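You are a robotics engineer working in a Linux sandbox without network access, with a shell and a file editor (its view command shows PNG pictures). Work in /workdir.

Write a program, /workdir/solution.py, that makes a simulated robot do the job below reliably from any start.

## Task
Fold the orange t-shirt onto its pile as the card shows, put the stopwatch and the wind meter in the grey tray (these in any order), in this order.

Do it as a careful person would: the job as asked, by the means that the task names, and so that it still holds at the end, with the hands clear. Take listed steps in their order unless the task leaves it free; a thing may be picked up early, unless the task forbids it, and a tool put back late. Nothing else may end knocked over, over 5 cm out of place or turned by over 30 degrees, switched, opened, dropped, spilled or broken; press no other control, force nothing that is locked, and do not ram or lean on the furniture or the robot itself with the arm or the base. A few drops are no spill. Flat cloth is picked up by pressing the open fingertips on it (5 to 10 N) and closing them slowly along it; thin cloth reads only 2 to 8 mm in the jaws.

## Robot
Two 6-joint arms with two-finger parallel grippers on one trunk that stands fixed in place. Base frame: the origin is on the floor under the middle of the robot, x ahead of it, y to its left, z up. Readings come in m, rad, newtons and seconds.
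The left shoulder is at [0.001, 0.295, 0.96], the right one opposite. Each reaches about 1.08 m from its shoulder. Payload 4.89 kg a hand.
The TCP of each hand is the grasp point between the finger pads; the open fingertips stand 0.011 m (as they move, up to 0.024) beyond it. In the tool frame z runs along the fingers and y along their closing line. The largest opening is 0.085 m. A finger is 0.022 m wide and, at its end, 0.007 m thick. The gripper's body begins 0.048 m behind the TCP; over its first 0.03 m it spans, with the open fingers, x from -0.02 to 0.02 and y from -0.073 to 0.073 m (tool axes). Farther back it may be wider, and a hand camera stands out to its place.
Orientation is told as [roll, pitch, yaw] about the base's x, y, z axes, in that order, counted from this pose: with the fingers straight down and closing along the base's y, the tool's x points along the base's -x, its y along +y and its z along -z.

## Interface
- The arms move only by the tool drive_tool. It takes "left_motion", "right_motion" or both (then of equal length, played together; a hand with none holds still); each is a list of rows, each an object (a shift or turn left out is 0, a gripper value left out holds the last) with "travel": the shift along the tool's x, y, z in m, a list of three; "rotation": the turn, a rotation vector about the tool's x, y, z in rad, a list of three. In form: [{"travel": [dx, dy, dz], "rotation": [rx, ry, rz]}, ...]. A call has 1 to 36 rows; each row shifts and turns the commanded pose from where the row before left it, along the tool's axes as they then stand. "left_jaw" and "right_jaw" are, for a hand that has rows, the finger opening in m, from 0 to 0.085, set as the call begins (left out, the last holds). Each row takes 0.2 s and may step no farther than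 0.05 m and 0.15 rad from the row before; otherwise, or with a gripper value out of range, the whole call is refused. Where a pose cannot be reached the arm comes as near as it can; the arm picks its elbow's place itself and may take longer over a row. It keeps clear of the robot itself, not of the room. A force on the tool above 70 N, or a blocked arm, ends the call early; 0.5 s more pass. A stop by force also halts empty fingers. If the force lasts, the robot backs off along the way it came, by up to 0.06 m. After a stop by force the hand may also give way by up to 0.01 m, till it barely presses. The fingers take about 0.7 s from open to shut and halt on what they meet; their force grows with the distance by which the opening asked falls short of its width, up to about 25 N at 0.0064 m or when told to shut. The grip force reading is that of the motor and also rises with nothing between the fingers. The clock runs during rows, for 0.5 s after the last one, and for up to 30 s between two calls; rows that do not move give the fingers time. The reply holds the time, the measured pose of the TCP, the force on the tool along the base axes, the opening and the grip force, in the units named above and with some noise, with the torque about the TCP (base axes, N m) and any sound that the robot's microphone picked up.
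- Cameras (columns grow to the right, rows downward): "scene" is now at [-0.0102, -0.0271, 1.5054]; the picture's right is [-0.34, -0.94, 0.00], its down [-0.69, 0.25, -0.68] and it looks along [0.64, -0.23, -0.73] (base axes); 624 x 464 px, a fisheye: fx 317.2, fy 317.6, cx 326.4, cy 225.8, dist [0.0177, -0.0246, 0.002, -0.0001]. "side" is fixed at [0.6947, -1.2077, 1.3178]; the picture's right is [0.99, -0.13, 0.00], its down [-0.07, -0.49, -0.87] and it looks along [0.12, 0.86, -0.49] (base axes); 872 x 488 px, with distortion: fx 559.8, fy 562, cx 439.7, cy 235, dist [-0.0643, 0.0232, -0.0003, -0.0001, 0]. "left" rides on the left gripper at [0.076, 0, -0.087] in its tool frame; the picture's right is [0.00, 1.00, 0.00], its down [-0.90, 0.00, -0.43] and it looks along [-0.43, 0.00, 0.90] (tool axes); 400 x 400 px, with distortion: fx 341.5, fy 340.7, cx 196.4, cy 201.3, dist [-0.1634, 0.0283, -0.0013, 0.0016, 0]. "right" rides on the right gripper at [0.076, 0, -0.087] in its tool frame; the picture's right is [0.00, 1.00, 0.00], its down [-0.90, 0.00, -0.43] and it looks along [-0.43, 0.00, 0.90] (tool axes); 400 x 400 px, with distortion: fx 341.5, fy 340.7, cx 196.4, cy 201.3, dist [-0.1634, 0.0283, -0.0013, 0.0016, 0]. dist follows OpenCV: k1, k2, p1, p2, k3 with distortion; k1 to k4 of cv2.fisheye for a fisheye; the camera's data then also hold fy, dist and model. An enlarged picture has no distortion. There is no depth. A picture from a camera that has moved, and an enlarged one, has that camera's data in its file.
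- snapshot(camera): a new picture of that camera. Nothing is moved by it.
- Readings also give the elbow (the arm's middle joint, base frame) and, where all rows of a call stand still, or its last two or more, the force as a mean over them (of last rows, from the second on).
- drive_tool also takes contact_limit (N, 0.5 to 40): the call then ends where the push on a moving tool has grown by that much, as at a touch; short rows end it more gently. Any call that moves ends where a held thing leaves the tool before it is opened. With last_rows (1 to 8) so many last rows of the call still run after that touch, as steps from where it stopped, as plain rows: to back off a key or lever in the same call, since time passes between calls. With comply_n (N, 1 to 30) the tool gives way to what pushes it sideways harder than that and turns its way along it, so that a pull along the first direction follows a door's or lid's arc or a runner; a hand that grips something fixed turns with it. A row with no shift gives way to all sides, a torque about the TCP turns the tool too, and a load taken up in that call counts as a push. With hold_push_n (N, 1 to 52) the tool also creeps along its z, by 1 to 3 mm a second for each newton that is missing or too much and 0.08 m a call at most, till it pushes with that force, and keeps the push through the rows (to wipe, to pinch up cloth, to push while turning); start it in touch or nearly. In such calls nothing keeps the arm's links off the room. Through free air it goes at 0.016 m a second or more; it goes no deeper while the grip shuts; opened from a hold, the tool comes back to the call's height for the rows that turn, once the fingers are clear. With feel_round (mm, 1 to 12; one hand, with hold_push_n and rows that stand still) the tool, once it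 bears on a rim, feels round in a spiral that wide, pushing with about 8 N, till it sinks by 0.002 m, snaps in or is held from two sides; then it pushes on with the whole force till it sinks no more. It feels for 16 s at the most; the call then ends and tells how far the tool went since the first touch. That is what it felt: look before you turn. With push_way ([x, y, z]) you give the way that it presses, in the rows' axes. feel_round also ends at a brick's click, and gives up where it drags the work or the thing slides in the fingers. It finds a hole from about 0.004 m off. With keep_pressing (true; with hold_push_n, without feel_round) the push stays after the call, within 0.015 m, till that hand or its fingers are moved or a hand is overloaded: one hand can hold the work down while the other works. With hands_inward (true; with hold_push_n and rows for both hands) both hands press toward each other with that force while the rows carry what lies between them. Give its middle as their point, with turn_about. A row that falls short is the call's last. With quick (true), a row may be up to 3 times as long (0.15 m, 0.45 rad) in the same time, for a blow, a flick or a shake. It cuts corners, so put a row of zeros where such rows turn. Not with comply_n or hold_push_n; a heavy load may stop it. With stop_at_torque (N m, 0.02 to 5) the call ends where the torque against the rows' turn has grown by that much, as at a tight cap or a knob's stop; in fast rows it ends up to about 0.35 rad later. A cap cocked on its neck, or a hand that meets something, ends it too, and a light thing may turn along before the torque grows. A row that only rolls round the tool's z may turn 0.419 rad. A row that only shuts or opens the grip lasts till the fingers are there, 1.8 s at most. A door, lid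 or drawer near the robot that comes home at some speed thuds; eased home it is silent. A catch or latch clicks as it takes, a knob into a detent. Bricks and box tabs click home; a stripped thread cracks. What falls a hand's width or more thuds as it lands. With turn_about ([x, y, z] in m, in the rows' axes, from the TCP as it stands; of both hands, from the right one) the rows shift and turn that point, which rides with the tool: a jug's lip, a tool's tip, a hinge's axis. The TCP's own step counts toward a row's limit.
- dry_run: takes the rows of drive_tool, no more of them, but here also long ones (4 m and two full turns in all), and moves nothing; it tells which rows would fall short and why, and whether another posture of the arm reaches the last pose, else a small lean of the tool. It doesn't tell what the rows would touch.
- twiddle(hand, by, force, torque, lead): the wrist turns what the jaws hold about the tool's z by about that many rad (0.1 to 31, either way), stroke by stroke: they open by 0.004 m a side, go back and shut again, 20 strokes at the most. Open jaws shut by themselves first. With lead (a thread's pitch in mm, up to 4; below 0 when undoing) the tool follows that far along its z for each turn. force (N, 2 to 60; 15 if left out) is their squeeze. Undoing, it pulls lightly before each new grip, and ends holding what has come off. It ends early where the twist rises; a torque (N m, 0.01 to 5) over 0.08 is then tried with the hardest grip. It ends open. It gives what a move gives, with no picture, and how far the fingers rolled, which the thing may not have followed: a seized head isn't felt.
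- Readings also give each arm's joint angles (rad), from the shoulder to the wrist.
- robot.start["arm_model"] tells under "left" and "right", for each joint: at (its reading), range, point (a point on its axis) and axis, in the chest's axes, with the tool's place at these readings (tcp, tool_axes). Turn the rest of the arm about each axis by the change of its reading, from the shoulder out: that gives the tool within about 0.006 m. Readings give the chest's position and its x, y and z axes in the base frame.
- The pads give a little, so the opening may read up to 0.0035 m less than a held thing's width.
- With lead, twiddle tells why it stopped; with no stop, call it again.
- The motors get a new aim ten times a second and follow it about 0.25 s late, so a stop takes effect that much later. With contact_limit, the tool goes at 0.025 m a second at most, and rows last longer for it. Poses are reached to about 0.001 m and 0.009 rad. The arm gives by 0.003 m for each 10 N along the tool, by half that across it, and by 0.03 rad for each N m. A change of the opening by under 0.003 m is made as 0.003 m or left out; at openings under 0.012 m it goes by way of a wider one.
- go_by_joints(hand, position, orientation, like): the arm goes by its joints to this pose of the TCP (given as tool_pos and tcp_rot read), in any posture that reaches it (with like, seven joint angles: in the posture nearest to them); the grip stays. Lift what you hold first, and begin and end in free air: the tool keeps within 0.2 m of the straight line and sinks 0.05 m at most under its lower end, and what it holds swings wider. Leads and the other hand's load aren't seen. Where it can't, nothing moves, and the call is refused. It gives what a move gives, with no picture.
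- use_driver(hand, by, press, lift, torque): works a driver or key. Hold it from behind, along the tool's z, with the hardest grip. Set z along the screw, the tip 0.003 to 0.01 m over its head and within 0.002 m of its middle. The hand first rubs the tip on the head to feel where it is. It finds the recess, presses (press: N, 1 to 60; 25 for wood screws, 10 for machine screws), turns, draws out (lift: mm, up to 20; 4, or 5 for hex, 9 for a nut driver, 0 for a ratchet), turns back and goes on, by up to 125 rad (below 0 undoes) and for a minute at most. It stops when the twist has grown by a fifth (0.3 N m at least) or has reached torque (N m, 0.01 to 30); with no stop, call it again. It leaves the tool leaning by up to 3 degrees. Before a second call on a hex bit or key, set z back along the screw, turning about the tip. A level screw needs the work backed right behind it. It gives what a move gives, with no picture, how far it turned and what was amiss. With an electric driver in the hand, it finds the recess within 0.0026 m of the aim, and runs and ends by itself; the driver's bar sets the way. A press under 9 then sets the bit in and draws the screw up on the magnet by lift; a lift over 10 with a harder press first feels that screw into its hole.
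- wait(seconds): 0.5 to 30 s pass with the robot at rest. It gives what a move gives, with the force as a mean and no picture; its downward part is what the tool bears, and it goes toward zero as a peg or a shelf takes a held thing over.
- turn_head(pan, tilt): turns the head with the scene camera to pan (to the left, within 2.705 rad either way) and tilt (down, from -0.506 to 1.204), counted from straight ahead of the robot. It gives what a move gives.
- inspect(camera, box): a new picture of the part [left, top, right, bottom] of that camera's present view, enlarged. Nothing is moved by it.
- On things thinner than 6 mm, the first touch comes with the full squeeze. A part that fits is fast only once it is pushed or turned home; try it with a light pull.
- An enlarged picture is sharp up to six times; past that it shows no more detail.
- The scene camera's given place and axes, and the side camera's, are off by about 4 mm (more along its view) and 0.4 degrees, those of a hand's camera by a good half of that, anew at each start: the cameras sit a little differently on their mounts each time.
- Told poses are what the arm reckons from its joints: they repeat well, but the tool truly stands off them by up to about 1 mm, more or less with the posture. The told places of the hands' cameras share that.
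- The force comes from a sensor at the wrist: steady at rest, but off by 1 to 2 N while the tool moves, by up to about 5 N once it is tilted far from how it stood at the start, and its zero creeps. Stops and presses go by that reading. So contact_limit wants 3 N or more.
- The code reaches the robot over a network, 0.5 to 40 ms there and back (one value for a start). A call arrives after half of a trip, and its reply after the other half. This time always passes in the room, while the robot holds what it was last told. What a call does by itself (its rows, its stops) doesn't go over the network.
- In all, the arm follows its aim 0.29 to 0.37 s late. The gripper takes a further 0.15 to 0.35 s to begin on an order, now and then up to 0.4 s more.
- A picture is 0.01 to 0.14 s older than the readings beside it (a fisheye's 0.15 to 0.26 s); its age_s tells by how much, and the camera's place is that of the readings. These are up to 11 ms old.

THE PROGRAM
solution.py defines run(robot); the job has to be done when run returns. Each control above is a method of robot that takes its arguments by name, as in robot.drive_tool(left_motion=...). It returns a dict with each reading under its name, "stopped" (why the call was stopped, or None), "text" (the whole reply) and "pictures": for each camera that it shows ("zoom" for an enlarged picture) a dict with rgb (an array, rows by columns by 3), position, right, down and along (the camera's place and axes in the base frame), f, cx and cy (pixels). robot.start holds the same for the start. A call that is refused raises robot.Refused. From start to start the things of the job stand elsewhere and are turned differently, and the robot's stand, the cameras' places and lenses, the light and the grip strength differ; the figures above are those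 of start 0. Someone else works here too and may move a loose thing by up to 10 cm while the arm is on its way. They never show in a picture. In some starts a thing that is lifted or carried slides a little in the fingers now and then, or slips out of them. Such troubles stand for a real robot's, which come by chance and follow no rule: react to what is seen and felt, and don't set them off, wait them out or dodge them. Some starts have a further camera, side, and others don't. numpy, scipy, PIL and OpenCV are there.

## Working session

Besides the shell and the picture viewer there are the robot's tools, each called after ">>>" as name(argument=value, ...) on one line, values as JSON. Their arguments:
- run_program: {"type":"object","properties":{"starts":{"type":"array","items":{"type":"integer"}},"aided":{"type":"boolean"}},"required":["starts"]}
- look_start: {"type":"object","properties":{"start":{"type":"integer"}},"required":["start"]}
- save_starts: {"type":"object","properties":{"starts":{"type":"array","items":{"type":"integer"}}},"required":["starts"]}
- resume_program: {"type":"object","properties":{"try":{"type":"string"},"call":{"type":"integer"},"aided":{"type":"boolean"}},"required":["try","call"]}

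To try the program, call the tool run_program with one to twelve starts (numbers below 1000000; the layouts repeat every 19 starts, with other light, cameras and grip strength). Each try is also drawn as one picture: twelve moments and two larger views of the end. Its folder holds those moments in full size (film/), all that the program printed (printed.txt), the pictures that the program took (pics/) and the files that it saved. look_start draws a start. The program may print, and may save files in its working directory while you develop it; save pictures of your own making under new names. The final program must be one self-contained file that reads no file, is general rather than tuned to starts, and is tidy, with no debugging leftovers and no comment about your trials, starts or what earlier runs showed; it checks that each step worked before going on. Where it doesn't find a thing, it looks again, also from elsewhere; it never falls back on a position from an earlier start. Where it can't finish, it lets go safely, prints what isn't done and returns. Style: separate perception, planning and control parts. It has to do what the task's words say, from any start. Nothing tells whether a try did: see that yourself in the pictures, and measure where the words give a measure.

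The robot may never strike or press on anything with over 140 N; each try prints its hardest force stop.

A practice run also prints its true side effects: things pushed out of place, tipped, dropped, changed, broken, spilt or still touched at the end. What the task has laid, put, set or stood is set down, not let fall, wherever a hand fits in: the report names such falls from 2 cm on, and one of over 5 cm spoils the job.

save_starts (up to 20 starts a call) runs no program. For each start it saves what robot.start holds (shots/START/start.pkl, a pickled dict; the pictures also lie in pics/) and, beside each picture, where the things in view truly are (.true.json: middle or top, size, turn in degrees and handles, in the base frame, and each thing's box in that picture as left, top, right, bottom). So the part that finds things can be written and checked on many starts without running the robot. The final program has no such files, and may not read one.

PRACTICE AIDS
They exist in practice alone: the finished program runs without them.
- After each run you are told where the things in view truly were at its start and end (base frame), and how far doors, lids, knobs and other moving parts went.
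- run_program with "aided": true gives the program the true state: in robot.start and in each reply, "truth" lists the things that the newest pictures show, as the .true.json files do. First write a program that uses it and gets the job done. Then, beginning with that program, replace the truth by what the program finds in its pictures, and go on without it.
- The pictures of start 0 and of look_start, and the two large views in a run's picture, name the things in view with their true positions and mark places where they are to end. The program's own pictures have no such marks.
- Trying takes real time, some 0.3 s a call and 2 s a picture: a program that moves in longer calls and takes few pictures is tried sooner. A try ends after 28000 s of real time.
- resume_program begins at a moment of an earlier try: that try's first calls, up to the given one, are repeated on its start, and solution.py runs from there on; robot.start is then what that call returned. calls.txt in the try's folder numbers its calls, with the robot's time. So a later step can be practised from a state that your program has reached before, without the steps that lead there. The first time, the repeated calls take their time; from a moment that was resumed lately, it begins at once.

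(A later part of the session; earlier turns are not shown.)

```bash
cd /workdir && wc -l src/* solution.py && cat src/c_plan.py
```

```text
   230 src/a_geom.py
   289 src/b_see.py
   555 src/c_plan.py
   334 src/d_ctrl.py
   292 src/e_job.py
     1 src/keys.py
    87 src/z_dev.py
  1700 solution.py
  3488 total

# --------------------------------------------------------------------------
# Planning
# --------------------------------------------------------------------------

ARM_GAP = 0.035
PINCH_PITCH = 0.44               # the most that a pinching hand may be tipped
FOLD_WIDTH = 0.194
Z_OVERRUN = 0.025                # how far past the far fold line the hands go when they lay the Z
CROSS_FOLD = -0.015              # the cross fold's place, from the strip's middle toward the collar
TOP_HALF = 0.255                 # from the cross fold to the collar
CROSS_INSET = 0.045              # the cross fold is pinched this far in from the edges, to take the flaps along
HEM_PINCH, TOP_PINCH = -0.223, 0.187      # where a side's fold line is pinched, from the shirt's middle
LAY_DRIFT = 0.003                # how far to the left of its aim the folded shirt comes to lie
SIDE_OPENING, CROSS_OPENING = 0.036, 0.06
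PILE_OUTLINE = 0.227             # the length of a square pile as fit_box measures it
PILE_CREEP = 0.035               # the share of a pushed pile's way and turn by which the shirt on it goes farther
PILE_RADIUS = 0.26               # the tightest curve along which the pile follows a push
PILE_SPIN = 0.022                # how far off its middle the pile is pushed to turn by 1 rad in a metre


class Track:
    """The way of one hand's fingertips, with the tilts wanted and how much each matters."""

    def __init__(self, tips, line, lean=0.0, pitch=0.0, firm_lean=0.5, firm_pitch=0.3, steady=(1.5, 1.5)):
        self.tips, self.steady = np.array(tips, float), steady
        count = len(self.tips)
        self.line = np.broadcast_to(line, (count, 3)).copy()
        self.want = np.array([np.broadcast_to(v, count) for v in (lean, pitch)], float)
        self.firm = np.array([np.broadcast_to(v, count) for v in (firm_lean, firm_pitch)], float)


class Plan:
    """Poses for each hand at each key of a motion."""

    def __init__(self, tracks, axes, flips, tilts, cost, slack):
        self.tips = {h: tracks[h].tips for h in tracks}
        self.axes, self.flips, self.tilts, self.cost, self.slack = axes, flips, tilts, cost, slack
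        self.easy = slack > -0.002 and cost < 4
        self.first = None

    def poses(self, start, stop=None, opening=0.0):
        return {h: [tip_pose(*key, opening) for key in zip(self.tips[h][start:stop], self.axes[h][start:stop])]
                for h in self.tips}


def fit_tilts(arms, tracks, flips, floor, pinches, steps, start=1.0):
    """Tilt the hands as little as will keep them in reach, off the table and apart.

    The search begins at the tilts `start`, or at that share of those wanted.
    The first `pinches` keys are pinches. With two of them, the hands are
    taken to come one after the other, so they may overlap at key 0.
    """
    hands = list(tracks)
    want = np.array([tracks[h].want for h in hands])
    firm = np.array([tracks[h].firm for h in hands])
    steady = np.array([tracks[h].steady for h in hands])[..., None]

    def evaluate(x):
        tilts = x.reshape(x.shape[:-1] + want.shape)
        axes, states, slack = {}, {}, []
        for i, h in enumerate(hands):
            lean, pitch = tilts[..., i, 0, :], tilts[..., i, 1, :]
            axes[h] = grip_frame(tracks[h].line, lean, pitch, flips[h])
            state = states[h] = arms[h].solve(tracks[h].tips - TIP * axes[h][..., 2], axes[h])
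            slack += [state["reach"] - 0.012, state["room"], lowest(state) - floor,
                      0.1 * (arms[h].roll_limit - np.abs(np.unwrap(state["roll"]))),
                      0.1 * (1.25 - np.abs(state["swing"])),
                      0.1 * (PINCH_PITCH - np.abs(pitch[..., :pinches]))]
        if len(hands) == 2:
            slack.append((gap(*states.values()) - ARM_GAP)[..., max(pinches - 1, 0):])
        return tilts - want, axes, np.concatenate(slack, -1)

    def residuals(x):
        off, _, slack = evaluate(x)
        shape = x.shape[:-1] + (-1,)
        return np.concatenate([300 * np.minimum(slack, 0), (firm * off).reshape(shape),
                               (steady * np.diff(off)).reshape(shape)], -1)

    def jacobian(x):
        values = residuals(np.vstack([x, x + 1e-4 * np.eye(len(x))]))
        return (values[1:] - values[0]).T / 1e-4

    x = least_squares(residuals, start * want.ravel() if np.isscalar(start) else start, jacobian, max_nfev=steps, ftol=2e-3).x
    _, axes, slack = evaluate(x)
    return Plan(tracks, axes, flips, x, 0.5 * (residuals(x) ** 2).sum(), slack.min())


def best_plan(arms, choices, floor, pinches=2, like=None):
    """The cheapest plan among several sets of tracks, each hand turned either way round; or an easy one `like` another.

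    A choice is (tracks, first). With two hands, key 0 is the pinch of the hand
    `first` and key 1 that of the other, for which the first may lean aside.
    """
    def fit(tracks, first, flips, start):
        plan = fit_tilts(arms, tracks, flips, floor, pinches, 40, start)
        plan.first = first
        return plan

    plans = [fit(tracks, first, like.flips, like.tilts) for tracks, first in choices if like and first == like.first]
    if plans and plans[0].easy:
        return plans[0]
    trials = []
    for tracks, first in choices:
        usable = []
        for h, track in tracks.items():
            alone = [fit_tilts(arms, {h: track}, {h: flip}, floor, pinches, 8) for flip in (1, -1)]
            least = min(plan.cost for plan in alone)
            usable.append([plan.flips[h] for plan in alone if plan.cost < 2 * least + 1])
        for flips in itertools.product(*usable):
            flips = dict(zip(tracks, flips))
            trials.append((fit_tilts(arms, tracks, flips, floor, pinches, 6).cost, tracks, first, flips))
    trials.sort(key=lambda trial: trial[0])
    for start in (1.0, 0.5):
        plans += [fit(*trial[1:], start) for trial in trials[:3]]
        if any(plan.easy for plan in plans):
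            break
    return min(plans, key=lambda plan: plan.cost)


def after_pinch(tracks, first):
    """Prefix the tracks with the key at which the hand `first` pinches alone."""
    out = {}
    for h, track in tracks.items():
        keys = np.r_[0, np.arange(len(track.tips))]
        out[h] = Track(track.tips[keys], track.line[keys], *track.want[:, keys], *track.firm[:, keys])
        out[h].want[0, :2] = 0
        out[h].firm[0, :2] = 20, (0.6 if h == first else 20)
    return out, first


def reach_along(arm, start, way, limit):
    """How far from `start` along the level `way` the hand stays within `limit` of its shoulder."""
    offset = flat(start - arm.base)
    return np.sqrt(max(limit**2 - (offset @ left_of(way)) ** 2, 0)) - offset @ way


def lift_and_lay(hands, start, goal, span, way, lift, lay):
    """Tracks for two hands that hold a fold line: lift it, carry it and lay it down.

    `start` and `goal` stand midway between the hands and point to the second
    one. `lift` has rows of (share of the carry, height); `lay` has rows of
    (place, height, lean, firmness), the place counted toward the goal's side `way`.
    """
    progress, rise = np.array(lift, float).T
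    place, height, lean, firm = np.array(lay, float).T
    laid = goal.origin + np.outer(way * place, goal.left) + np.outer(height, UP)
    lifted = start.origin + np.outer(progress, flat(laid[0] - start.origin)) + np.outer(rise, UP)
    lines = direction(start.angle + np.r_[progress, np.ones(len(lay))] * wrap(goal.angle - start.angle))
    lean, firm = np.r_[0 * rise, -way * lean], np.r_[0.3 + 0 * rise, firm]
    return {h: Track(np.vstack([lifted, laid]) + sign * span / 2 * lines, lines, lean, 0, firm, 0.25)
            for h, sign in zip(hands, (-1, 1))}


def sides_in_tracks(arms, shirt, strip, side, hem_hand):
    """Lift the shirt by one side's fold line and lay it down in a Z, both sides folded to its back.

    `shirt` and `strip` are the shirt's frames before and after; `side` is 1 for
    its left fold line as seen from the hem, -1 for its right.
    """
    top_hand = other(hem_hand)
    low = HEM_PINCH
    high = min(TOP_PINCH + 0.02, reach_along(arms[top_hand], shirt.at(0, side * FOLD_WIDTH / 2), shirt.ahead, 1.012))
    start, goal = (frame.moved((low + high) / 2, side * FOLD_WIDTH / 2) for frame in (shirt, strip))
    lift = [(0, 0), (0, 0.06), (0.03, 0.15), (0.2, 0.26), (0.45, 0.35), (0.7, 0.39)]
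    turn = -FOLD_WIDTH - Z_OVERRUN
    lay = [(0.0, 0.39, 0, 0.4), (-0.035, 0.36, 0, 0.4), (-0.13, 0.275, 0, 0.4), (turn, 0.222, 0, 0.4),
           (turn, 0.197, 0, 0.4), (-0.15, 0.147, 0.15, 0.4), (-0.09, 0.087, 0.3, 0.4), (-0.04, 0.04, 0.45, 0.4),
           (-0.01, 0.014, 0.5, 0.4), (0.025, 0.016, 0.5, 0.4), (0.03, 0.11, 0.3, 0.2)]
    return lift_and_lay((hem_hand, top_hand), start, goal, high - low, side, lift, lay)


def halve_tracks(strip, pile, edges, span, depth):
    """Lift the strip by its cross fold till both halves hang, and lay them on the pile, the hem half underneath.

    `strip` is a frame at the strip's middle; `edges` are the hands for its
    right and left edge. The fold lies `depth` deep in the fingers.
    """
    fold, goal = strip.moved(CROSS_FOLD), Frame(pile.at(-0.112, 0, SIZES[PILE][2]), pile.angle)
    hang = TOP_HALF - depth
    top = SIZES[PILE][2] + hang + 0.04
    keys = [(fold, 0, 0, 0.3), (fold, 0.05, 0, 0.3), (fold.moved(-0.02), 0.2, 0, 0.3)]
    keys += [(fold.moved(-0.02).toward(goal.moved(TOP_HALF), share), top, 0, 0.3) for share in (0, 0.35, 0.7, 1)]
    lay = [(hang, hang, 0.1, 0.3), (0.8 * hang, 0.86 * hang, 0.25, 0.3), (0.5 * hang, 0.58 * hang, 0.5, 0.3),
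           (0.06, 0.075, 0.7, 0.4), (0.02, 0.035, 0.9, 0.5), (0.0, 0.016, 1.0, 0.7),
           (-0.035 - depth, 0.024, 1.0, 0.7), (-0.045 - depth, 0.1, 0.7, 0.2)]
    keys += [(goal.moved(ahead + depth), *rest) for ahead, *rest in lay]
    frames, heights, lean, firm = zip(*keys)
    return {h: Track([f.at(0, sign * span / 2, z) for f, z in zip(frames, heights)], [f.left for f in frames],
                     -np.array(lean), 0, firm, 0.25) for h, sign in zip(edges, (-1, 1))}


def plan_sides_in(arms, shirt, strip, side, hem_hand, like=None):
    tracks = sides_in_tracks(arms, shirt, strip, side, hem_hand)
    return best_plan(arms, [after_pinch(tracks, hem_hand)], shirt.origin[2] + 0.01, like=like)


def plan_halving(arms, strip, width, pile, edges, like=None):
    tracks = halve_tracks(strip, pile, edges, width - 2 * CROSS_INSET, (CROSS_OPENING - SIDE_OPENING) / 2)
    return best_plan(arms, [after_pinch(tracks, first) for first in HANDS], strip.origin[2] + 0.015, like=like)


def strain(arm, points, limit):
    """How awkward points are for an arm: 0 well within its reach, 1 at the inner or at the outer `limit`."""
    far = distance(np.array(points), arm.base)
    return max(0, (far.max() - limit) / 0.07 + 1, (0.42 - far.min()) / 0.07)


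def handiest(arms, points):
    """The hand for which the points are least awkward."""
    return min(HANDS, key=lambda h: strain(arms[h], points, 0.7) + 5 * strain(arms[h], points, 1.0))


def slide_way(start, goal):
    """The frames through which the pile is slid: straight out of its place first, and only then turning."""
    out = start.moved(np.clip(start.local(goal.origin)[0] / 2, -0.09, 0))
    return [start] + [out.toward(goal, share) for share in np.linspace(0, 1, 7)]


Layout = collections.namedtuple("Layout", "strip side hem_hand pile edges sides_in halving", defaults=(None, None))


def layouts(arms, shirt, home, clearance):
    """Places for the strip and for the pile at which both hands can work on them, the easiest first.

    `clearance` tells how much free table there is round points.
    """
    def uncrossed(hands, way):
        """Whether the second hand can stand along `way` from the first without the arms crossing."""
        return way @ unit(arms[hands[1]].base - arms[hands[0]].base) > -0.15

    length, strips, piles = SIZES[SHIRT][0], [], []
    turns = np.radians(np.arange(-90, 91, 7.5))
    starts = {(side, hem): [strain(arms[h], [shirt.at(place, side * FOLD_WIDTH / 2)], 1.03)
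                            for h, place in ((hem, HEM_PINCH), (other(hem), TOP_PINCH))] for side in (1, -1) for hem in HANDS}
    for turn, ahead, left in itertools.product(turns, np.arange(0, 0.13, 0.015), np.arange(-0.42, 0.43, 0.035)):
        strip = shirt.moved(ahead - length / 2, left, turn).moved(length / 2)
        room = clearance(strip.grid(length, FOLD_WIDTH))
        if room.min() < -0.02:
            continue
        for (side, hem), edges in itertools.product(starts, (HANDS, HANDS[::-1])):
            if max(starts[side, hem]) < 1 and uncrossed((hem, other(hem)), strip.ahead) and uncrossed(edges, strip.left):
                across = side * np.array([[FOLD_WIDTH / 2], [-FOLD_WIDTH / 2 - Z_OVERRUN]])
                strains = [strain(arms[h], strip.at(place, across), 1.085)
                           for h, place in ((hem, HEM_PINCH), (other(hem), TOP_PINCH))]
                strains += [strain(arms[h], [strip.at(CROSS_FOLD, y)], 1.0) for h, y in zip(edges, (-0.05, 0.05))]
                if max(strains) < 1:
                    cost = np.square(starts[side, hem] + strains).sum() + np.sqrt(abs(turn)) + 2 * abs(left) + 5 * ahead
                    strips.append((cost + 8 * np.mean(room < 0.015), strip, side, hem, edges))
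    for turn, ahead, left in itertools.product(turns[::2], np.arange(0, 0.33, 0.015), np.arange(-0.39, 0.4, 0.03)):
        pile = home.moved(-ahead, left, turn)
        if pile.local(home.origin)[0] < 0:       # it cannot be pushed home backward
            continue
        for edges in (HANDS, HANDS[::-1]):
            strains = [strain(arms[h], pile.at(np.array([[-0.22], [0.136]]), y), 1.095) for h, y in zip(edges, (-0.05, 0.05))]
            if max(strains) < 1 and uncrossed(edges, pile.left) and clearance(pile.grid(0.17, 0.15)).min() > 0:
                cost = 2 * np.square(strains).sum() + 2 * abs(turn) + 4 * abs(left) + ahead
                piles.append((cost + 10 * np.mean(clearance(pile.grid(*SIZES[PILE][:2])) < 0), pile, edges))
    strips, piles = (sorted(options, key=lambda option: option[0])[:1500] for options in (strips, piles))
    swept = [np.vstack([f.grid(*SIZES[PILE][:2]) for f in slide_way(home, pile)[::2] + [pile]]) for _, pile, _ in piles]
    pairs = [(a[0] + b[0], i, j) for i, a in enumerate(strips) for j, b in enumerate(piles) if a[4] == b[2]]
    for _, i, j in sorted(pairs):
        (_, strip, side, hem, edges), pile = strips[i], piles[j][1]
        if strip.outside(swept[j], length, FOLD_WIDTH).min() > 0.04:
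            yield Layout(strip, side, hem, pile, edges)


def choose_layout(arms, shirt, home, clearance):
    """The easiest layout for which both folds can be planned in full."""
    sides, halves = {}, {}
< truncated lines 281-289 >
...s) > 40:
            break
    raise Trouble("there is no place where both hands can fold the shirt")


def half_span(name):
    return np.hypot(*SIZES[name][:2]) / 2


def elbow_room(points, shirt, home, layout):
    """How far points lie outside the room that the folding takes."""
    lanes = [shirt.toward(layout.strip, share).outside(points, SIZES[SHIRT][0], FOLD_WIDTH) - 0.05
             for share in np.linspace(0, 1, 5)]
    lanes += [frame.outside(points, *SIZES[PILE][:2]) - 0.18 for frame in slide_way(home, layout.pile)]
    return np.where(footprints(points, {SHIRT: shirt}, 0.01), 0.0, np.min(lanes, 0))


def free_spot(view, free, passable, start, size, arms):
    """The nearest place in easy reach of one of the arms, with `size` of free table round it and a straight way to it."""
    easy = np.any([np.abs(distance(view.points, arm.base) - 0.65) < 0.21 for arm in arms], 0)
    spots = view.points[(view.space(free) > size) & easy]
    spots = spots[np.argsort(distance(spots, start.origin))]
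    lines = start.origin + (spots - start.origin)[:, None] * np.linspace(0, 1, 30)[:, None]
    way = view.space(passable)
    clear = way[view.cells(lines)].min(-1) > min(size, way[view.cells(start.origin)]) - 0.02
    if clear.any():
        return Frame([*spots[clear][0][:2], start.origin[2]], start.angle)


def pushed(wall, offset, length):
    """Shift (ahead, left) and turn of the pile in its own frame when it is pushed by `length`.

    The push goes at the angle `wall` from its ahead, and `offset` to the left of its middle.
    """
    turn = -length * offset / PILE_SPIN
    chord = length * np.sinc(turn / 2 / np.pi)
    return chord * np.cos(wall + turn / 2), chord * np.sin(wall + turn / 2), turn


def lining_up_pushes(pile, home, clearance):
    """The best push against each wall, the most worthwhile first: its wall, its offset and the pile's way.

    They bring the pile square and in line behind its home, and never nearer to what it might hit.
    """
    offsets, lengths = np.linspace(-1, 1, 53) * PILE_SPIN / PILE_RADIUS, np.arange(0, 0.4, 0.002)
    body = Frame([0, 0, 0], 0).grid(*SIZES[PILE][:2], 5)
    found = []
    for wall in (0, np.pi / 2, -np.pi / 2):
        margin = 0.04 if wall else 0.07          # a push from behind leaves room for the fingers at the sides
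        ahead, left, turn = (a[..., None] for a in pushed(wall, offsets[:, None], lengths))
        middle, way = pile.at(ahead, left), direction(pile.angle + turn)
        room = clearance(middle[..., None, :] + body[:, :1] * way + body[:, 1:2] * left_of(way))
        crowded = np.maximum(margin - room, 0).sum(-1)
        barred = np.maximum.accumulate(crowded > np.minimum.accumulate(crowded, -1) + 0.02, -1)
        x, y = np.moveaxis(home.local(middle), -1, 0)
        twist = wrap(pile.angle + turn[..., 0] - home.angle)
        x, y = x + PILE_RADIUS * (1 - np.cos(twist)), y - PILE_RADIUS * np.sin(twist)      # once it has been turned square
        misses = 0.3 * np.maximum(np.abs(twist), 0.03) + np.abs(y) + np.maximum(4 * (x + 0.04), -2 * (x + 0.09)).clip(0)
        i, j = np.unravel_index((misses + 10 * barred + 0.01 * lengths).argmin(), misses.shape)
        steps = [pile.moved(*pushed(wall, offsets[i], length)) for length in np.linspace(0, lengths[j], 8)]
        gain = misses[0, 0] - misses[i, j]
        if gain > 0.015:
            found.append((0.7 * lengths[j] - gain, wall, offsets[i], steps))
    return [push[1:] for push in sorted(found, key=lambda push: push[0])]


def plan_push(arms, hand, wall, offset, way):
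    """The narrow sides of the open fingers come down behind a wall of the pile and push it along its way."""
    frames = [f.moved(turn=wall) for f in way]
    back, aside, low = -(SIZES[PILE][wall != 0] + FINGER_WIDTH) / 2, np.clip(offset, -0.045, 0.045), 0.0055
    tips = [frames[0].at(back - 0.025, aside, height) for height in (0.03, low)] + [f.at(back, aside, low) for f in frames]
    tips += [frames[-1].at(back - 0.02, aside, low + 0.005), frames[-1].at(back - 0.025, aside, 0.1)]
    track = Track(tips, [f.ahead for f in frames[:1] * 2 + frames + frames[-1:] * 2], 0, 0.22, 30, 3)
    return fit_tilts(arms, {hand: track}, {hand: 1}, way[0].origin[2] + 0.008, 0, 40)


def next_push(arms, hand, pile, home, clearance):
    """The plan of the next push toward home, and where it leaves the pile; None if no push would help.

    A push from behind may slant and turn a little; till that will do, the pile is lined up.
    """
    (ahead, left), turn = pile.local(home.origin), wrap(home.angle - pile.angle)
    slant = 0.17 * max(ahead, 0)
    if abs(left) > slant + 0.018 or abs(turn) > (0.15 if ahead > 0.03 else 0.25):
        for wall, offset, way in lining_up_pushes(pile, home, clearance):
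            plan = plan_push(arms, hand, wall, offset, way)
            landing = Frame(plan.tips[hand][0], pile.angle + wall).grid(0.03, 0.11)
            if plan.slack > -0.004 and clearance(landing).min() > 0:
                return plan, way[-1]
    if ahead > 0.012 and abs(turn) < 0.4:
        bend = np.clip(turn / ahead, -2.5, 2.5)
        goal = pile.moved(ahead, np.clip(left, -slant, slant), bend * ahead)
        return plan_push(arms, hand, 0, -bend * PILE_SPIN, [pile.toward(goal, share) for share in np.linspace(0, 1, 5)]), goal


def plan_pressing(arms, hand, way):
    """The open fingertips stand level on the pile's top at each frame of the way."""
    tips = [f.at(0, 0, SIZES[PILE][2]) for f in way]
    choices = [({hand: Track(tips, direction([f.angle + turn for f in way]), 0, 0, 30, 0.4)}, hand) for turn in (0, np.pi / 2)]
    return best_plan(arms, choices, way[0].origin[2] + 0.01, len(way))


def plan_patting(arms, hand, pile):
    """The open fingertips pat along both sides of the shirt on the pile, where the sleeves and the fold's corners stand up."""
    tips = [pile.at(ahead, left, SIZES[PILE][2]) for left in (0.048, -0.048) for ahead in (0.025, -0.035, -0.09)]
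    return fit_tilts(arms, {hand: Track(tips, pile.ahead, 0, 0, 30, 0.4)}, {hand: 1}, pile.origin[2] + 0.01, 0, 40)


def grips(name, start, goal, pile):
    """Ways to hold a thing, each a frame between the fingers at the start and one at the goal.

    The tray is held by a wall away from the pile, the wind meter across its
    body and the stopwatch across its case, beside the buttons.
    """
    if name == TRAY:
        ends = start, goal.facing(start.angle, np.pi / 2)
        pairs = [[f.moved(turn=k * np.pi / 2).moved(0, (SIZES[TRAY][0] - TRAY_WALL) / 2) for f in ends] for k in range(4)]
        return sorted(pairs, key=lambda pair: -min(pile.outside(f.origin, *SIZES[PILE][:2]) for f in pair))[:3]
    starts = [start.moved(turn=turn) for turn in ((0,) if name == WIND_METER else (0, 0.3, -0.3))]
    return [(grip, goal.facing(grip.angle, np.pi)) for grip in starts]


def plan_carry(arms, hand, name, start, goal, pile):
    """A level way to the goal, round the near side of the pile, with the handiest grip and a steady tilt."""
    choices = []
    for first, last in grips(name, start, goal, pile):
        way = [first.toward(last, share) for share in np.linspace(0, 1, 3 + int(distance(first.origin, last.origin) / 0.05))]
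        tips = np.array([f.origin for f in way])
        for _ in range(0 if name == TRAY else 30):
            tips[1:-1] -= 0.01 * (pile.outside(tips[1:-1], *SIZES[PILE][:2]) < 0.085)[:, None] * pile.ahead
        choices.append(({hand: Track(tips, [f.ahead for f in way], 0, 0, 1.0, 0.4, (30, 30))}, hand))
    return best_plan(arms, choices, start.origin[2], 0)


def carry_heights(points, things):
    """How high a small thing is carried at each point: low, but clear of all it passes even if it slides in the fingers."""
    heights = [(frame.outside(points, *SIZES[name][:2]) < 0.15) * (SIZES[name][2] + 0.018) for name, frame in things.items()]
    return np.max(heights, 0, initial=0.03)


def in_tray(tray, name, frame):
    """Whether the thing named lies within the tray's walls."""
    length, width = SIZES[name][:2] if name == WIND_METER else 0.7 * np.array(SIZES[name][:2])
    return np.abs(tray.local(frame.grid(length, width, 2))).max() < SIZES[TRAY][0] / 2 - TRAY_WALL + 0.003


def stowed_beside(tray, wind_meter, stopwatch):
    """Whether the stopwatch lies in the tray, and not on the wind meter."""
    return in_tray(tray, STOPWATCH, stopwatch) and wind_meter.outside(stopwatch.origin, *SIZES[WIND_METER][:2]) > 0.018


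def wind_meter_place(tray, stopwatch):
    """The wind meter lies along the wall farthest from the stopwatch, with just room for a finger."""
    return tray.facing(heading(stopwatch.origin - tray.origin) + np.pi / 2, np.pi / 2).moved(0, 0.029)


def stopwatch_place(tray, wind_meter):
    """The roomiest place beside the wind meter, and the room that the stopwatch leaves there."""
    spots = tray.grid(0.08, 0.08, 41)
    room = np.minimum(SIZES[TRAY][0] / 2 - TRAY_WALL - np.abs(tray.local(spots)).max(-1),
                      wind_meter.outside(spots, *SIZES[WIND_METER][:2]))
    best = np.argmax(room - 0.2 * distance(spots, tray.origin))
    return Frame(spots[best], wind_meter.angle + np.pi / 2), room[best] - SIZES[STOPWATCH][0] / 2


def subdivide(start, keys, step, turn):
    """Equally long lists of poses, one for each hand, with small steps between them."""
    poses, now = {h: [] for h in keys}, dict(start)
    for targets in zip(*keys.values()):
        goal = dict(zip(keys, targets))
        spin = {h: Rotation.from_matrix(now[h][1].T @ goal[h][1]).as_rotvec() for h in keys}
        size = max(max(np.linalg.norm(goal[h][0] - now[h][0]) / step, np.linalg.norm(spin[h]) / turn) for h in keys)
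        count = max(1, int(np.ceil(size)))
        for h in keys:
            for share in np.arange(1, count + 1) / count:
                poses[h].append((now[h][0] + share * (goal[h][0] - now[h][0]),
                                 now[h][1] @ Rotation.from_rotvec(share * spin[h]).as_matrix()))
        now = goal
    return poses


def rest_pose(arm):
    """A pose high up and out to the side, clear of the work and of the head's view."""
    outward = direction(1.2 * np.sign(arm.base[1]))
    return arm.base + 0.42 * outward + 0.2 * UP, grip_frame(outward)


def drawn_back(pose, level):
    """The pose drawn back along the fingers till it is no lower than about `level`."""
    return shifted(pose, pose[1][:, 2] * max(level - pose[0][2], 0) / min(pose[1][2, 2], -0.7))


def swung_out(arm, pose):
    """The pose turned about the shoulder, away from the other arm."""
    turn = Rotation.from_rotvec(0.35 * np.sign(arm.base[1]) * UP).as_matrix()
    return arm.base + turn @ (pose[0] - arm.base), turn @ pose[1]


def glide(arm, start, goal, level):
    """Poses from start to goal: straight, but round the shoulder, above `level`, the wrist turning the way it can."""
    def split(axes):
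        axis = np.cross(-UP, axes[:, 2])
        swing = axis / max(np.linalg.norm(axis), 1e-9) * np.arccos(np.clip(-axes[2, 2], -1, 1))
        return swing, heading(-Rotation.from_rotvec(-swing).apply(axes[:, 0]))

    share = np.linspace(0, 1, 11)[:, None]
    ends = np.array([start[0], drawn_back(goal, level)[0]])
    (near, far), (first, last) = distance(ends, arm.base), heading(ends - arm.base)
    sweep, along = np.clip(abs(last - first), 1e-3, 3), share[:, 0]
    out = np.sin(sweep) / (np.sin((1 - along) * sweep) / near + np.sin(along * sweep) / far)
    out, angle = np.maximum(out, min(near, far, 0.45)), first + along * (last - first)
    height = np.interp(along, [0, 1], np.maximum(ends[:, 2], level))
    (swing0, twist0), (swing1, twist1) = split(start[1]), split(goal[1])
    swings = Rotation.from_rotvec(swing0 + share * (swing1 - swing0))
    options = []
    for extra in (0, -2 * np.pi, 2 * np.pi):
        twists = Rotation.from_rotvec((twist0 + share * (wrap(twist1 - twist0) + extra)) * UP)
        axes = (swings * twists).as_matrix() @ TOOL_DOWN
        points = flat(arm.base) + out[:, None] * direction(angle) + np.outer(height, UP)
        for _ in range(3):
            state = arm.solve(points, axes)
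            points -= np.maximum(0.008 - state["reach"], 0)[:, None] * direction(angle)
            points += np.maximum(-state["room"], 0)[:, None] * (direction(angle) + UP)
        options.append((np.abs(np.unwrap(state["roll"])).max(), points, axes))
    _, points, axes = min(options, key=lambda option: option[0])
    return list(zip(points, axes)) + [goal]


def free_ways(arms, now, goals, rests, level):
    """Ways to `goals` on which the arms keep apart: together, in turn, from outside or by way of their `rests`."""
    def schedule(stages):
        ways, at = {h: [] for h in HANDS}, dict(now)
        for stage in stages:
            moves = {h: glide(arms[h], at[h], pose, level) for h, pose in stage.items()}
            count = len(next(iter(moves.values())))
            for h in HANDS:
                ways[h] += moves.get(h, [at[h]] * count)
            at.update(stage)
        dense = subdivide(now, ways, 0.04, 0.2)
        states = [arms[h].solve(*map(np.array, zip(*dense[h]))) for h in HANDS]
        moving = {h: ways[h] for h in HANDS if any(h in stage for stage in stages)}
        return gap(*states).min(), moving

    orders = [[goals]]
    if len(goals) == 2:
        orders += [[{h: goals[h]}, {other(h): goals[other(h)]}] for h in HANDS]
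        orders += [[{h: rests[h]}, {other(h): goals[other(h)]}, {h: goals[h]}] for h in HANDS]
    outside = {h: swung_out(arms[h], drawn_back(goals[h], level)) for h in goals}
    orders += [[outside, goals], [{h: rests[h] for h in goals}, outside, goals]]
    clear = min(ARM_GAP - 0.006, gap(*(arms[h].solve(*now[h]) for h in HANDS)) - 0.003)
    best = (0.018, None)
    for order in orders:
        least, ways = schedule(order)
        if least >= clear:
            return ways
        best = max(best, (least, ways), key=lambda option: option[0])
    return best[1]


def view_pose(arm, state, centre, height, yaws=None):
    """A pose from which the hand's camera sees `centre` from `height` above, clear of the fingers.

    The hand is turned to one of the `yaws`, if any are named. The pose is given after a measure of how awkward it is.
    """
    if yaws is None:
        yaws = heading(centre - arm.base) + np.radians(np.arange(-90, 91, 15))
    yaw, lean, pitch = (a.ravel() for a in np.meshgrid(yaws, *[np.radians(np.arange(-45, 46, 5))] * 2))
    axes = grip_frame(direction(yaw), lean, pitch)
    sight = axes @ unit([-0.28, 0, 0.96])
    points = centre + sight * height / sight[:, 2:] - axes @ CAMERA_PLACE
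    solved = arm.solve(points, axes)
    cost = (np.arccos(-sight[:, 2]) + 0.04 * np.abs(solved["roll"] - state["roll"])
            + 50 * np.maximum(0.02 - np.minimum(solved["reach"], solved["room"]), 0)
            + 10 * np.maximum(np.abs(solved["roll"]) - arm.roll_limit, 0))
    best = np.argmin(cost)
    return cost[best], (points[best], axes[best])
```

```bash
cd /workdir && cat src/e_job.py
```

```text
# --------------------------------------------------------------------------
# The job
# --------------------------------------------------------------------------

class Job:
    """The steps of the job, each checked before the next."""

    def __init__(self, robot):
        self.hands = Hands(robot)
        self.eyes = Eyes(self.hands)
        self.arms = self.hands.arms
        self.at = {}             # where each thing on the table was last seen
        self.homes = {}          # where the things belong that are moved aside for the folding
        self.table_top = False   # the cells of the map that are known to be table
        self.doubted = None      # where the tray was last thought to have gone from
        self.packet = 0.0        # how far the folded shirt raises the pile's outline
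        self.undone = ["folding the t-shirt onto its pile", "putting the wind meter in the tray",
                       "putting the stopwatch in the tray"]

    def do(self):
        self.look_over()
        layout = choose_layout(self.arms, self.at[SHIRT], self.at[PILE], self.clearance(self.at))
        self.make_room(layout)
        strip, width = self.fold_sides(layout)
        self.fold_onto_pile(self.fetch_pile(layout, strip, width))
        self.undone.pop(0)
        self.put_back()
        self.pat_flat()
        self.stow()
        self.hands.rest()

    def give_up(self, trouble):
        """Let go, tidy up as far as can be and tell what is left."""
        print("Stopped because", trouble)
        for step in (self.hands.let_go, self.put_back, self.hands.rest):
            try:
                step()
            except (Trouble, self.hands.robot.Refused) as further:
                print("While tidying up:", further)
        print("Not done:", "; ".join(self.undone + [f"putting the {name} back" for name in self.homes]))

    def places(self, names):
        return {name: self.at[name] for name in names if name in self.at}

    def see(self, name, hand=None):
        self.at[name] = self.eyes.locate(name, self.at.get(name), hand, self.packet * (name == PILE))
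        return self.at[name]

    def free(self, movable):
        """The cells of the map that are bare table, or will be once the things `movable` are gone."""
        view = self.eyes.map
        self.table_top = self.table_top | view.bare() | footprints(view.points, self.at, 0.018)
        staying = footprints(view.points, self.places(set(SIZES) - set(movable)), 0.02)
        return view.morph(self.table_top, cv2.MORPH_CLOSE, 0.025) & ~staying

    def clearance(self, movable, overhang=0.0):
        """A function that tells how far points lie inside such table, or within `overhang` beyond its edge."""
        view, free = self.eyes.map, self.free(movable)
        depth = np.minimum(view.depth(free | view.before(self.free(SIZES))), view.depth(free) + overhang)
        return lambda points: depth[view.cells(points)]

    def spot(self, start, size, hands, allowed, passable):
        """The nearest free spot for the hands among the cells `allowed`, with a way to it over the things `passable`."""
        for _ in range(5):
            place = free_spot(self.eyes.map, self.free(()) & allowed, self.free(passable), start, size,
                              [self.arms[h] for h in hands])
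            if place:
                return place
            if not self.eyes.explore(self.at[TRAY].origin):
                break
        raise Trouble("there is no free place on the table")

    def look_over(self):
        """Find all the things, the table's height and the errors of the hands' cameras."""
        self.hands.follow({h: [shifted(self.hands.pose(h), max(self.hands.table + 0.39 - self.hands.pose(h)[0][2], 0) * UP)]
                           for h in HANDS})
        self.eyes.survey()
        for name in (SHIRT, STOPWATCH, WIND_METER, PILE, TRAY):
            self.see(name)
        spot = self.spot(self.at[TRAY], 0.07, HANDS, True, self.at).origin
        self.hands.touch_table(handiest(self.arms, [spot]), spot)
        self.at = {name: Frame([*f.origin[:2], self.hands.table], f.angle) for name, f in self.at.items()}
        for hand in HANDS:
            self.eyes.calibrate(hand, self.places((STOPWATCH, WIND_METER, TRAY)))

    def make_room(self, layout):
        """Move aside what stands in the way of the folding."""
        needed = self.at[SHIRT], self.at[PILE], layout
        allowed = elbow_room(self.eyes.map.points, *needed) > 0
        slack = dict.fromkeys((TRAY, WIND_METER, STOPWATCH), 0.0)
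        for _ in range(15):
            name = next((n for n in slack if elbow_room(self.at[n].origin, *needed) < half_span(n) - slack[n]), None)
            if name is None:
                return
            slack[name], place = 0.025, self.at[name].origin
            hands = [h for h in HANDS if distance(place, self.arms[h].base) < 0.95] or [handiest(self.arms, [place])]
            size, passable = (half_span(name), [TRAY]) if name == TRAY else (half_span(name) + 0.02, self.at)
            spot = self.spot(self.at[name], size, hands, allowed, passable)
            hand = handiest(self.arms, [place, spot.origin])
            if distance(self.see(name, hand).origin, place) > 0.02:
                continue
            if name == TRAY:
                self.homes.setdefault(TRAY, self.at[TRAY])
            self.carry(name, spot, hand)
            self.see(name, hand)
            if name != TRAY and TRAY in self.homes:
                self.see(TRAY, hand)
        raise Trouble(f"the {name} cannot be moved out of the way")

    def fold_sides(self, layout):
        """Fold both sides and sleeves to the shirt's back; gives the strip's frame and width."""
        shirt = self.see(SHIRT)
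        for _ in range(3):
            plan = plan_sides_in(self.arms, shirt, layout.strip, layout.side, layout.hem_hand, layout.sides_in)
            if plan.slack < -0.008:
                raise Trouble("the shirt lies out of reach")
            self.hands.pinch_both(plan, SIDE_OPENING, SIZES[SHIRT][2])
            self.hands.lay_cloth(plan, [(8, 0.04, 2), (12, 0.03, 0), (16, 0.025, 0)], 0.018)
            self.at.pop(SHIRT, None)
            strip, length, width, excess = self.eyes.measure(SHIRT, layout.strip, raised=0.004)
            strip.origin[2] = self.hands.table
            if abs(length - SIZES[SHIRT][0]) < 0.04 and abs(width - 0.2) < 0.025 and excess < 0.025:
                return strip, width
            shirt = strip.moved(0, layout.side * ((width - FOLD_WIDTH) / 2 - 0.006))
        raise Trouble("the shirt's sides do not stay folded in")

    def fetch_pile(self, layout, strip, width):
        """Slide the pile to where both hands reach it; gives the plan for laying the shirt on it there."""
        hand = handiest(self.arms, [self.at[PILE].origin])
        pile = self.homes[PILE] = self.see(PILE, hand)
        creep, twist = PILE_CREEP * distance(pile.origin, layout.pile.origin), PILE_CREEP * wrap(pile.angle - layout.pile.angle)
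        for _ in range(3):
            self.at[PILE] = Frame(pile.toward(layout.pile, 1.03).origin, layout.pile.angle + twist)
            self.hands.slide(hand, plan_pressing(self.arms, hand, slide_way(pile, self.at[PILE])))
            pile = self.see(PILE, hand)
            length = self.eyes.measure(PILE, pile, hand)[1]
            shear = max(length - PILE_OUTLINE, 0)        # how far the top shirt has slid on the one under it
            target = pile.moved(-shear / 2 - creep, -LAY_DRIFT, -twist)
            plan = plan_halving(self.arms, strip, width, target, layout.edges, layout.halving)
            if plan.slack > -0.006 and distance(pile.origin, layout.pile.origin) < 0.04:
                return plan
        raise Trouble("the pile does not come within reach of both hands")

    def fold_onto_pile(self, plan):
        """Fold the strip in half, hem underneath, onto the pile, and measure it."""
        self.hands.pinch_both(plan, CROSS_OPENING, 2 * SIZES[SHIRT][2])
        self.hands.lay_cloth(plan, [(3, 0.025, 0), (8, 0.035, 3), (14, 0.025, 0)], 0.024)
        self.packet, pile = 0.017, self.at[PILE]
        frame, length, width, excess = self.eyes.measure(PILE, pile, handiest(self.arms, [pile.origin]), self.packet)
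        overhang = np.abs(pile.local(frame.origin)) + (np.array([length, width]) - SIZES[PILE][:2]) / 2
        if overhang.max() > 0.028 or excess > 0.025:
            raise Trouble(f"the shirt lies untidily on the pile, {length:.2f} by {width:.2f} m")

    def put_back(self):
        """Bring the pile and the tray back to where they stood."""
        if PILE in self.homes:
            self.push_pile(self.homes[PILE])
            del self.homes[PILE]
        if TRAY in self.homes:
            self.return_tray(self.homes[TRAY])
            del self.homes[TRAY]

    def push_pile(self, home):
        """Push the pile home by its walls, so that nothing presses on the shirt."""
        hand = handiest(self.arms, [home.origin])
        for _ in range(10):
            push = next_push(self.arms, hand, self.at[PILE], home, self.clearance([PILE], 0.08))
            if push is None:
                break
            plan, self.at[PILE] = push
            self.hands.push(hand, plan)
            self.see(PILE, hand)
        if distance(self.at[PILE].origin, home.origin) > 0.04 or abs(wrap(self.at[PILE].angle - home.angle)) > 0.3:
            raise Trouble("the pile does not go back to its place")

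    def return_tray(self, home):
        hand = handiest(self.arms, [self.at[TRAY].origin, home.origin])
        for _ in range(6):
            tray = self.see(TRAY, hand)
            if distance(tray.origin, home.origin) < 0.015 and abs(wrap(tray.facing(home.angle, np.pi / 2).angle - home.angle)) < 0.2:
                return
            self.carry(TRAY, home, hand)
        raise Trouble("the tray does not go back to its place")

    def pat_flat(self):
        """Pat the shirt down on its pile."""
        hand = handiest(self.arms, [self.at[PILE].origin])
        self.hands.pat(hand, plan_patting(self.arms, hand, self.see(PILE, hand)))
        self.see(PILE, hand)

    def stow(self):
        """Put the wind meter in the tray, and the stopwatch beside it."""
        for _ in range(14):
            hand = handiest(self.arms, [self.at[name].origin for name in (TRAY, WIND_METER, STOPWATCH)])
            tray, wind_meter = self.see(TRAY, hand), self.see(WIND_METER, hand)
            beside, spare = stopwatch_place(tray, wind_meter)
            if in_tray(tray, WIND_METER, wind_meter) and (spare > 0.001 or stowed_beside(tray, wind_meter, self.at[STOPWATCH])):
                self.undone = ["putting the stopwatch in the tray"]
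                if stowed_beside(tray, wind_meter, self.see(STOPWATCH, hand)):
                    self.undone = []
                    return
                name, goal = STOPWATCH, beside
            else:
                name, goal = WIND_METER, wind_meter_place(tray, self.at[STOPWATCH])
            self.bring(name, goal)
        raise Trouble(f"the {name} does not get into the tray")

    def bring(self, name, goal):
        """One try at taking a thing into the tray or, if no hand reaches both well, at bringing it nearer."""
        thing = self.at[name]
        hand = handiest(self.arms, [thing.origin, goal.origin])
        if distance(goal.origin, self.arms[hand].base) > 1.02:
            hand = other(hand)
        if distance(thing.origin, self.arms[hand].base) < 0.93:
            self.carry(name, goal, hand, self.at[TRAY])
        else:
            spot = self.spot(thing, half_span(name) + 0.02, [hand], True, self.at)
            self.carry(name, spot, handiest(self.arms, [thing.origin, spot.origin]))

    def ground(self, point):
        """How far above the table a small thing lies at this point."""
        return TRAY_FLOOR * footprints(point, self.places((SHIRT, TRAY)), 0.0)

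    def approach(self, name, goal, hand, width):
        """Hover over a thing and follow it if it has moved; gives the plan and the poses for carrying it."""
        for _ in range(3):
            start = self.at[name]
            plan = plan_carry(self.arms, hand, name, start, goal, self.at[PILE])
            if plan.slack < -0.008:
                raise Trouble(f"the {name} lies out of reach")
            tips = plan.tips[hand] + (0.012 if name == TRAY else 0.003) * UP
            poses = [standing(tip, axes, width) for tip, axes in zip(tips, plan.axes[hand])]
            self.hands.travel({hand: shifted(poses[0], -0.11 * poses[0][1][:, 2])})
            if name == TRAY:
                return plan, poses
            seen = find(name, self.eyes.view_of(name, start.origin, self.eyes.snapshot(hand), self.ground(start.origin)))
            if seen is None:
                break
            if distance(seen.origin, start.origin) < 0.006:
                return plan, poses
            self.at[name] = Frame([*seen.origin[:2], self.hands.table], seen.angle)
        return None, None

    def carry(self, name, goal, hand, tray=None):
        """One try at taking a thing to `goal`, low over the table; the caller looks where it has ended.

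        If it cannot be set down there, or the `tray` for it has gone, it is taken back.
        """
        hands, width = self.hands, TRAY_WALL if name == TRAY else SIZES[name][1]
        plan, poses = self.approach(name, goal, hand, width)
        if plan is None:
            return
        first, last = (shifted(poses[k], self.ground(plan.tips[hand][k]) * (name != TRAY) * UP) for k in (0, -1))
        if not hands.take(hand, first, width, width + 0.026):
            return
        opening = 0.03 if name == TRAY else width + 0.006
        things = self.places({TRAY, STOPWATCH, WIND_METER} - {name})
        heights = np.full(len(poses), 0.006) if name == TRAY else carry_heights(plan.tips[hand], things)
        way = [shifted(pose, height * UP) for pose, height in zip(poses, heights)]
        if hands.convey(hand, way):
            last = self.aim(name, hand, last, heights[-1], tray) if tray else last
            if last and hands.lower(hand, last, 0.011 if tray else 0.03):
                self.at[name] = goal
                hands.release(hand, opening)
                return
            if hands.holds(hand):
                hands.convey(hand, way[::-1])
        if hands.holds(hand):
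            hands.feel(hand, shifted(hands.pose(hand), -0.06 * UP))
        offset = flat(self.at[name].origin - plan.tips[hand][0])
        self.at[name] = Frame([*(hands.tip(hand) + offset)[:2], hands.table], self.at[name].angle)
        hands.release(hand, opening)

    def aim(self, name, hand, pose, height, tray):
        """The pose for setting a thing down, allowing for how it lies in the fingers; None if the tray has gone."""
        grip, picture = Frame(self.hands.tip(hand), heading(left_of(pose[1][:, 1]))), self.eyes.snapshot(hand)
        confirmed = self.doubted and distance(self.doubted.origin, tray.origin) < 0.01
        if not confirmed and tray_has_gone(self.eyes.view_of(TRAY, tray.origin, picture), tray):
            self.doubted = tray
            return None
        underside = self.eyes.view_of(name, grip.origin, picture, height - SIZES[name][2])
        return shifted(pose, -place_in_hand(underside, name, grip) * grip.ahead)


def run(robot):
    job = Job(robot)
    try:
        job.do()
    except (Trouble, robot.Refused) as trouble:
        job.give_up(trouble)
```

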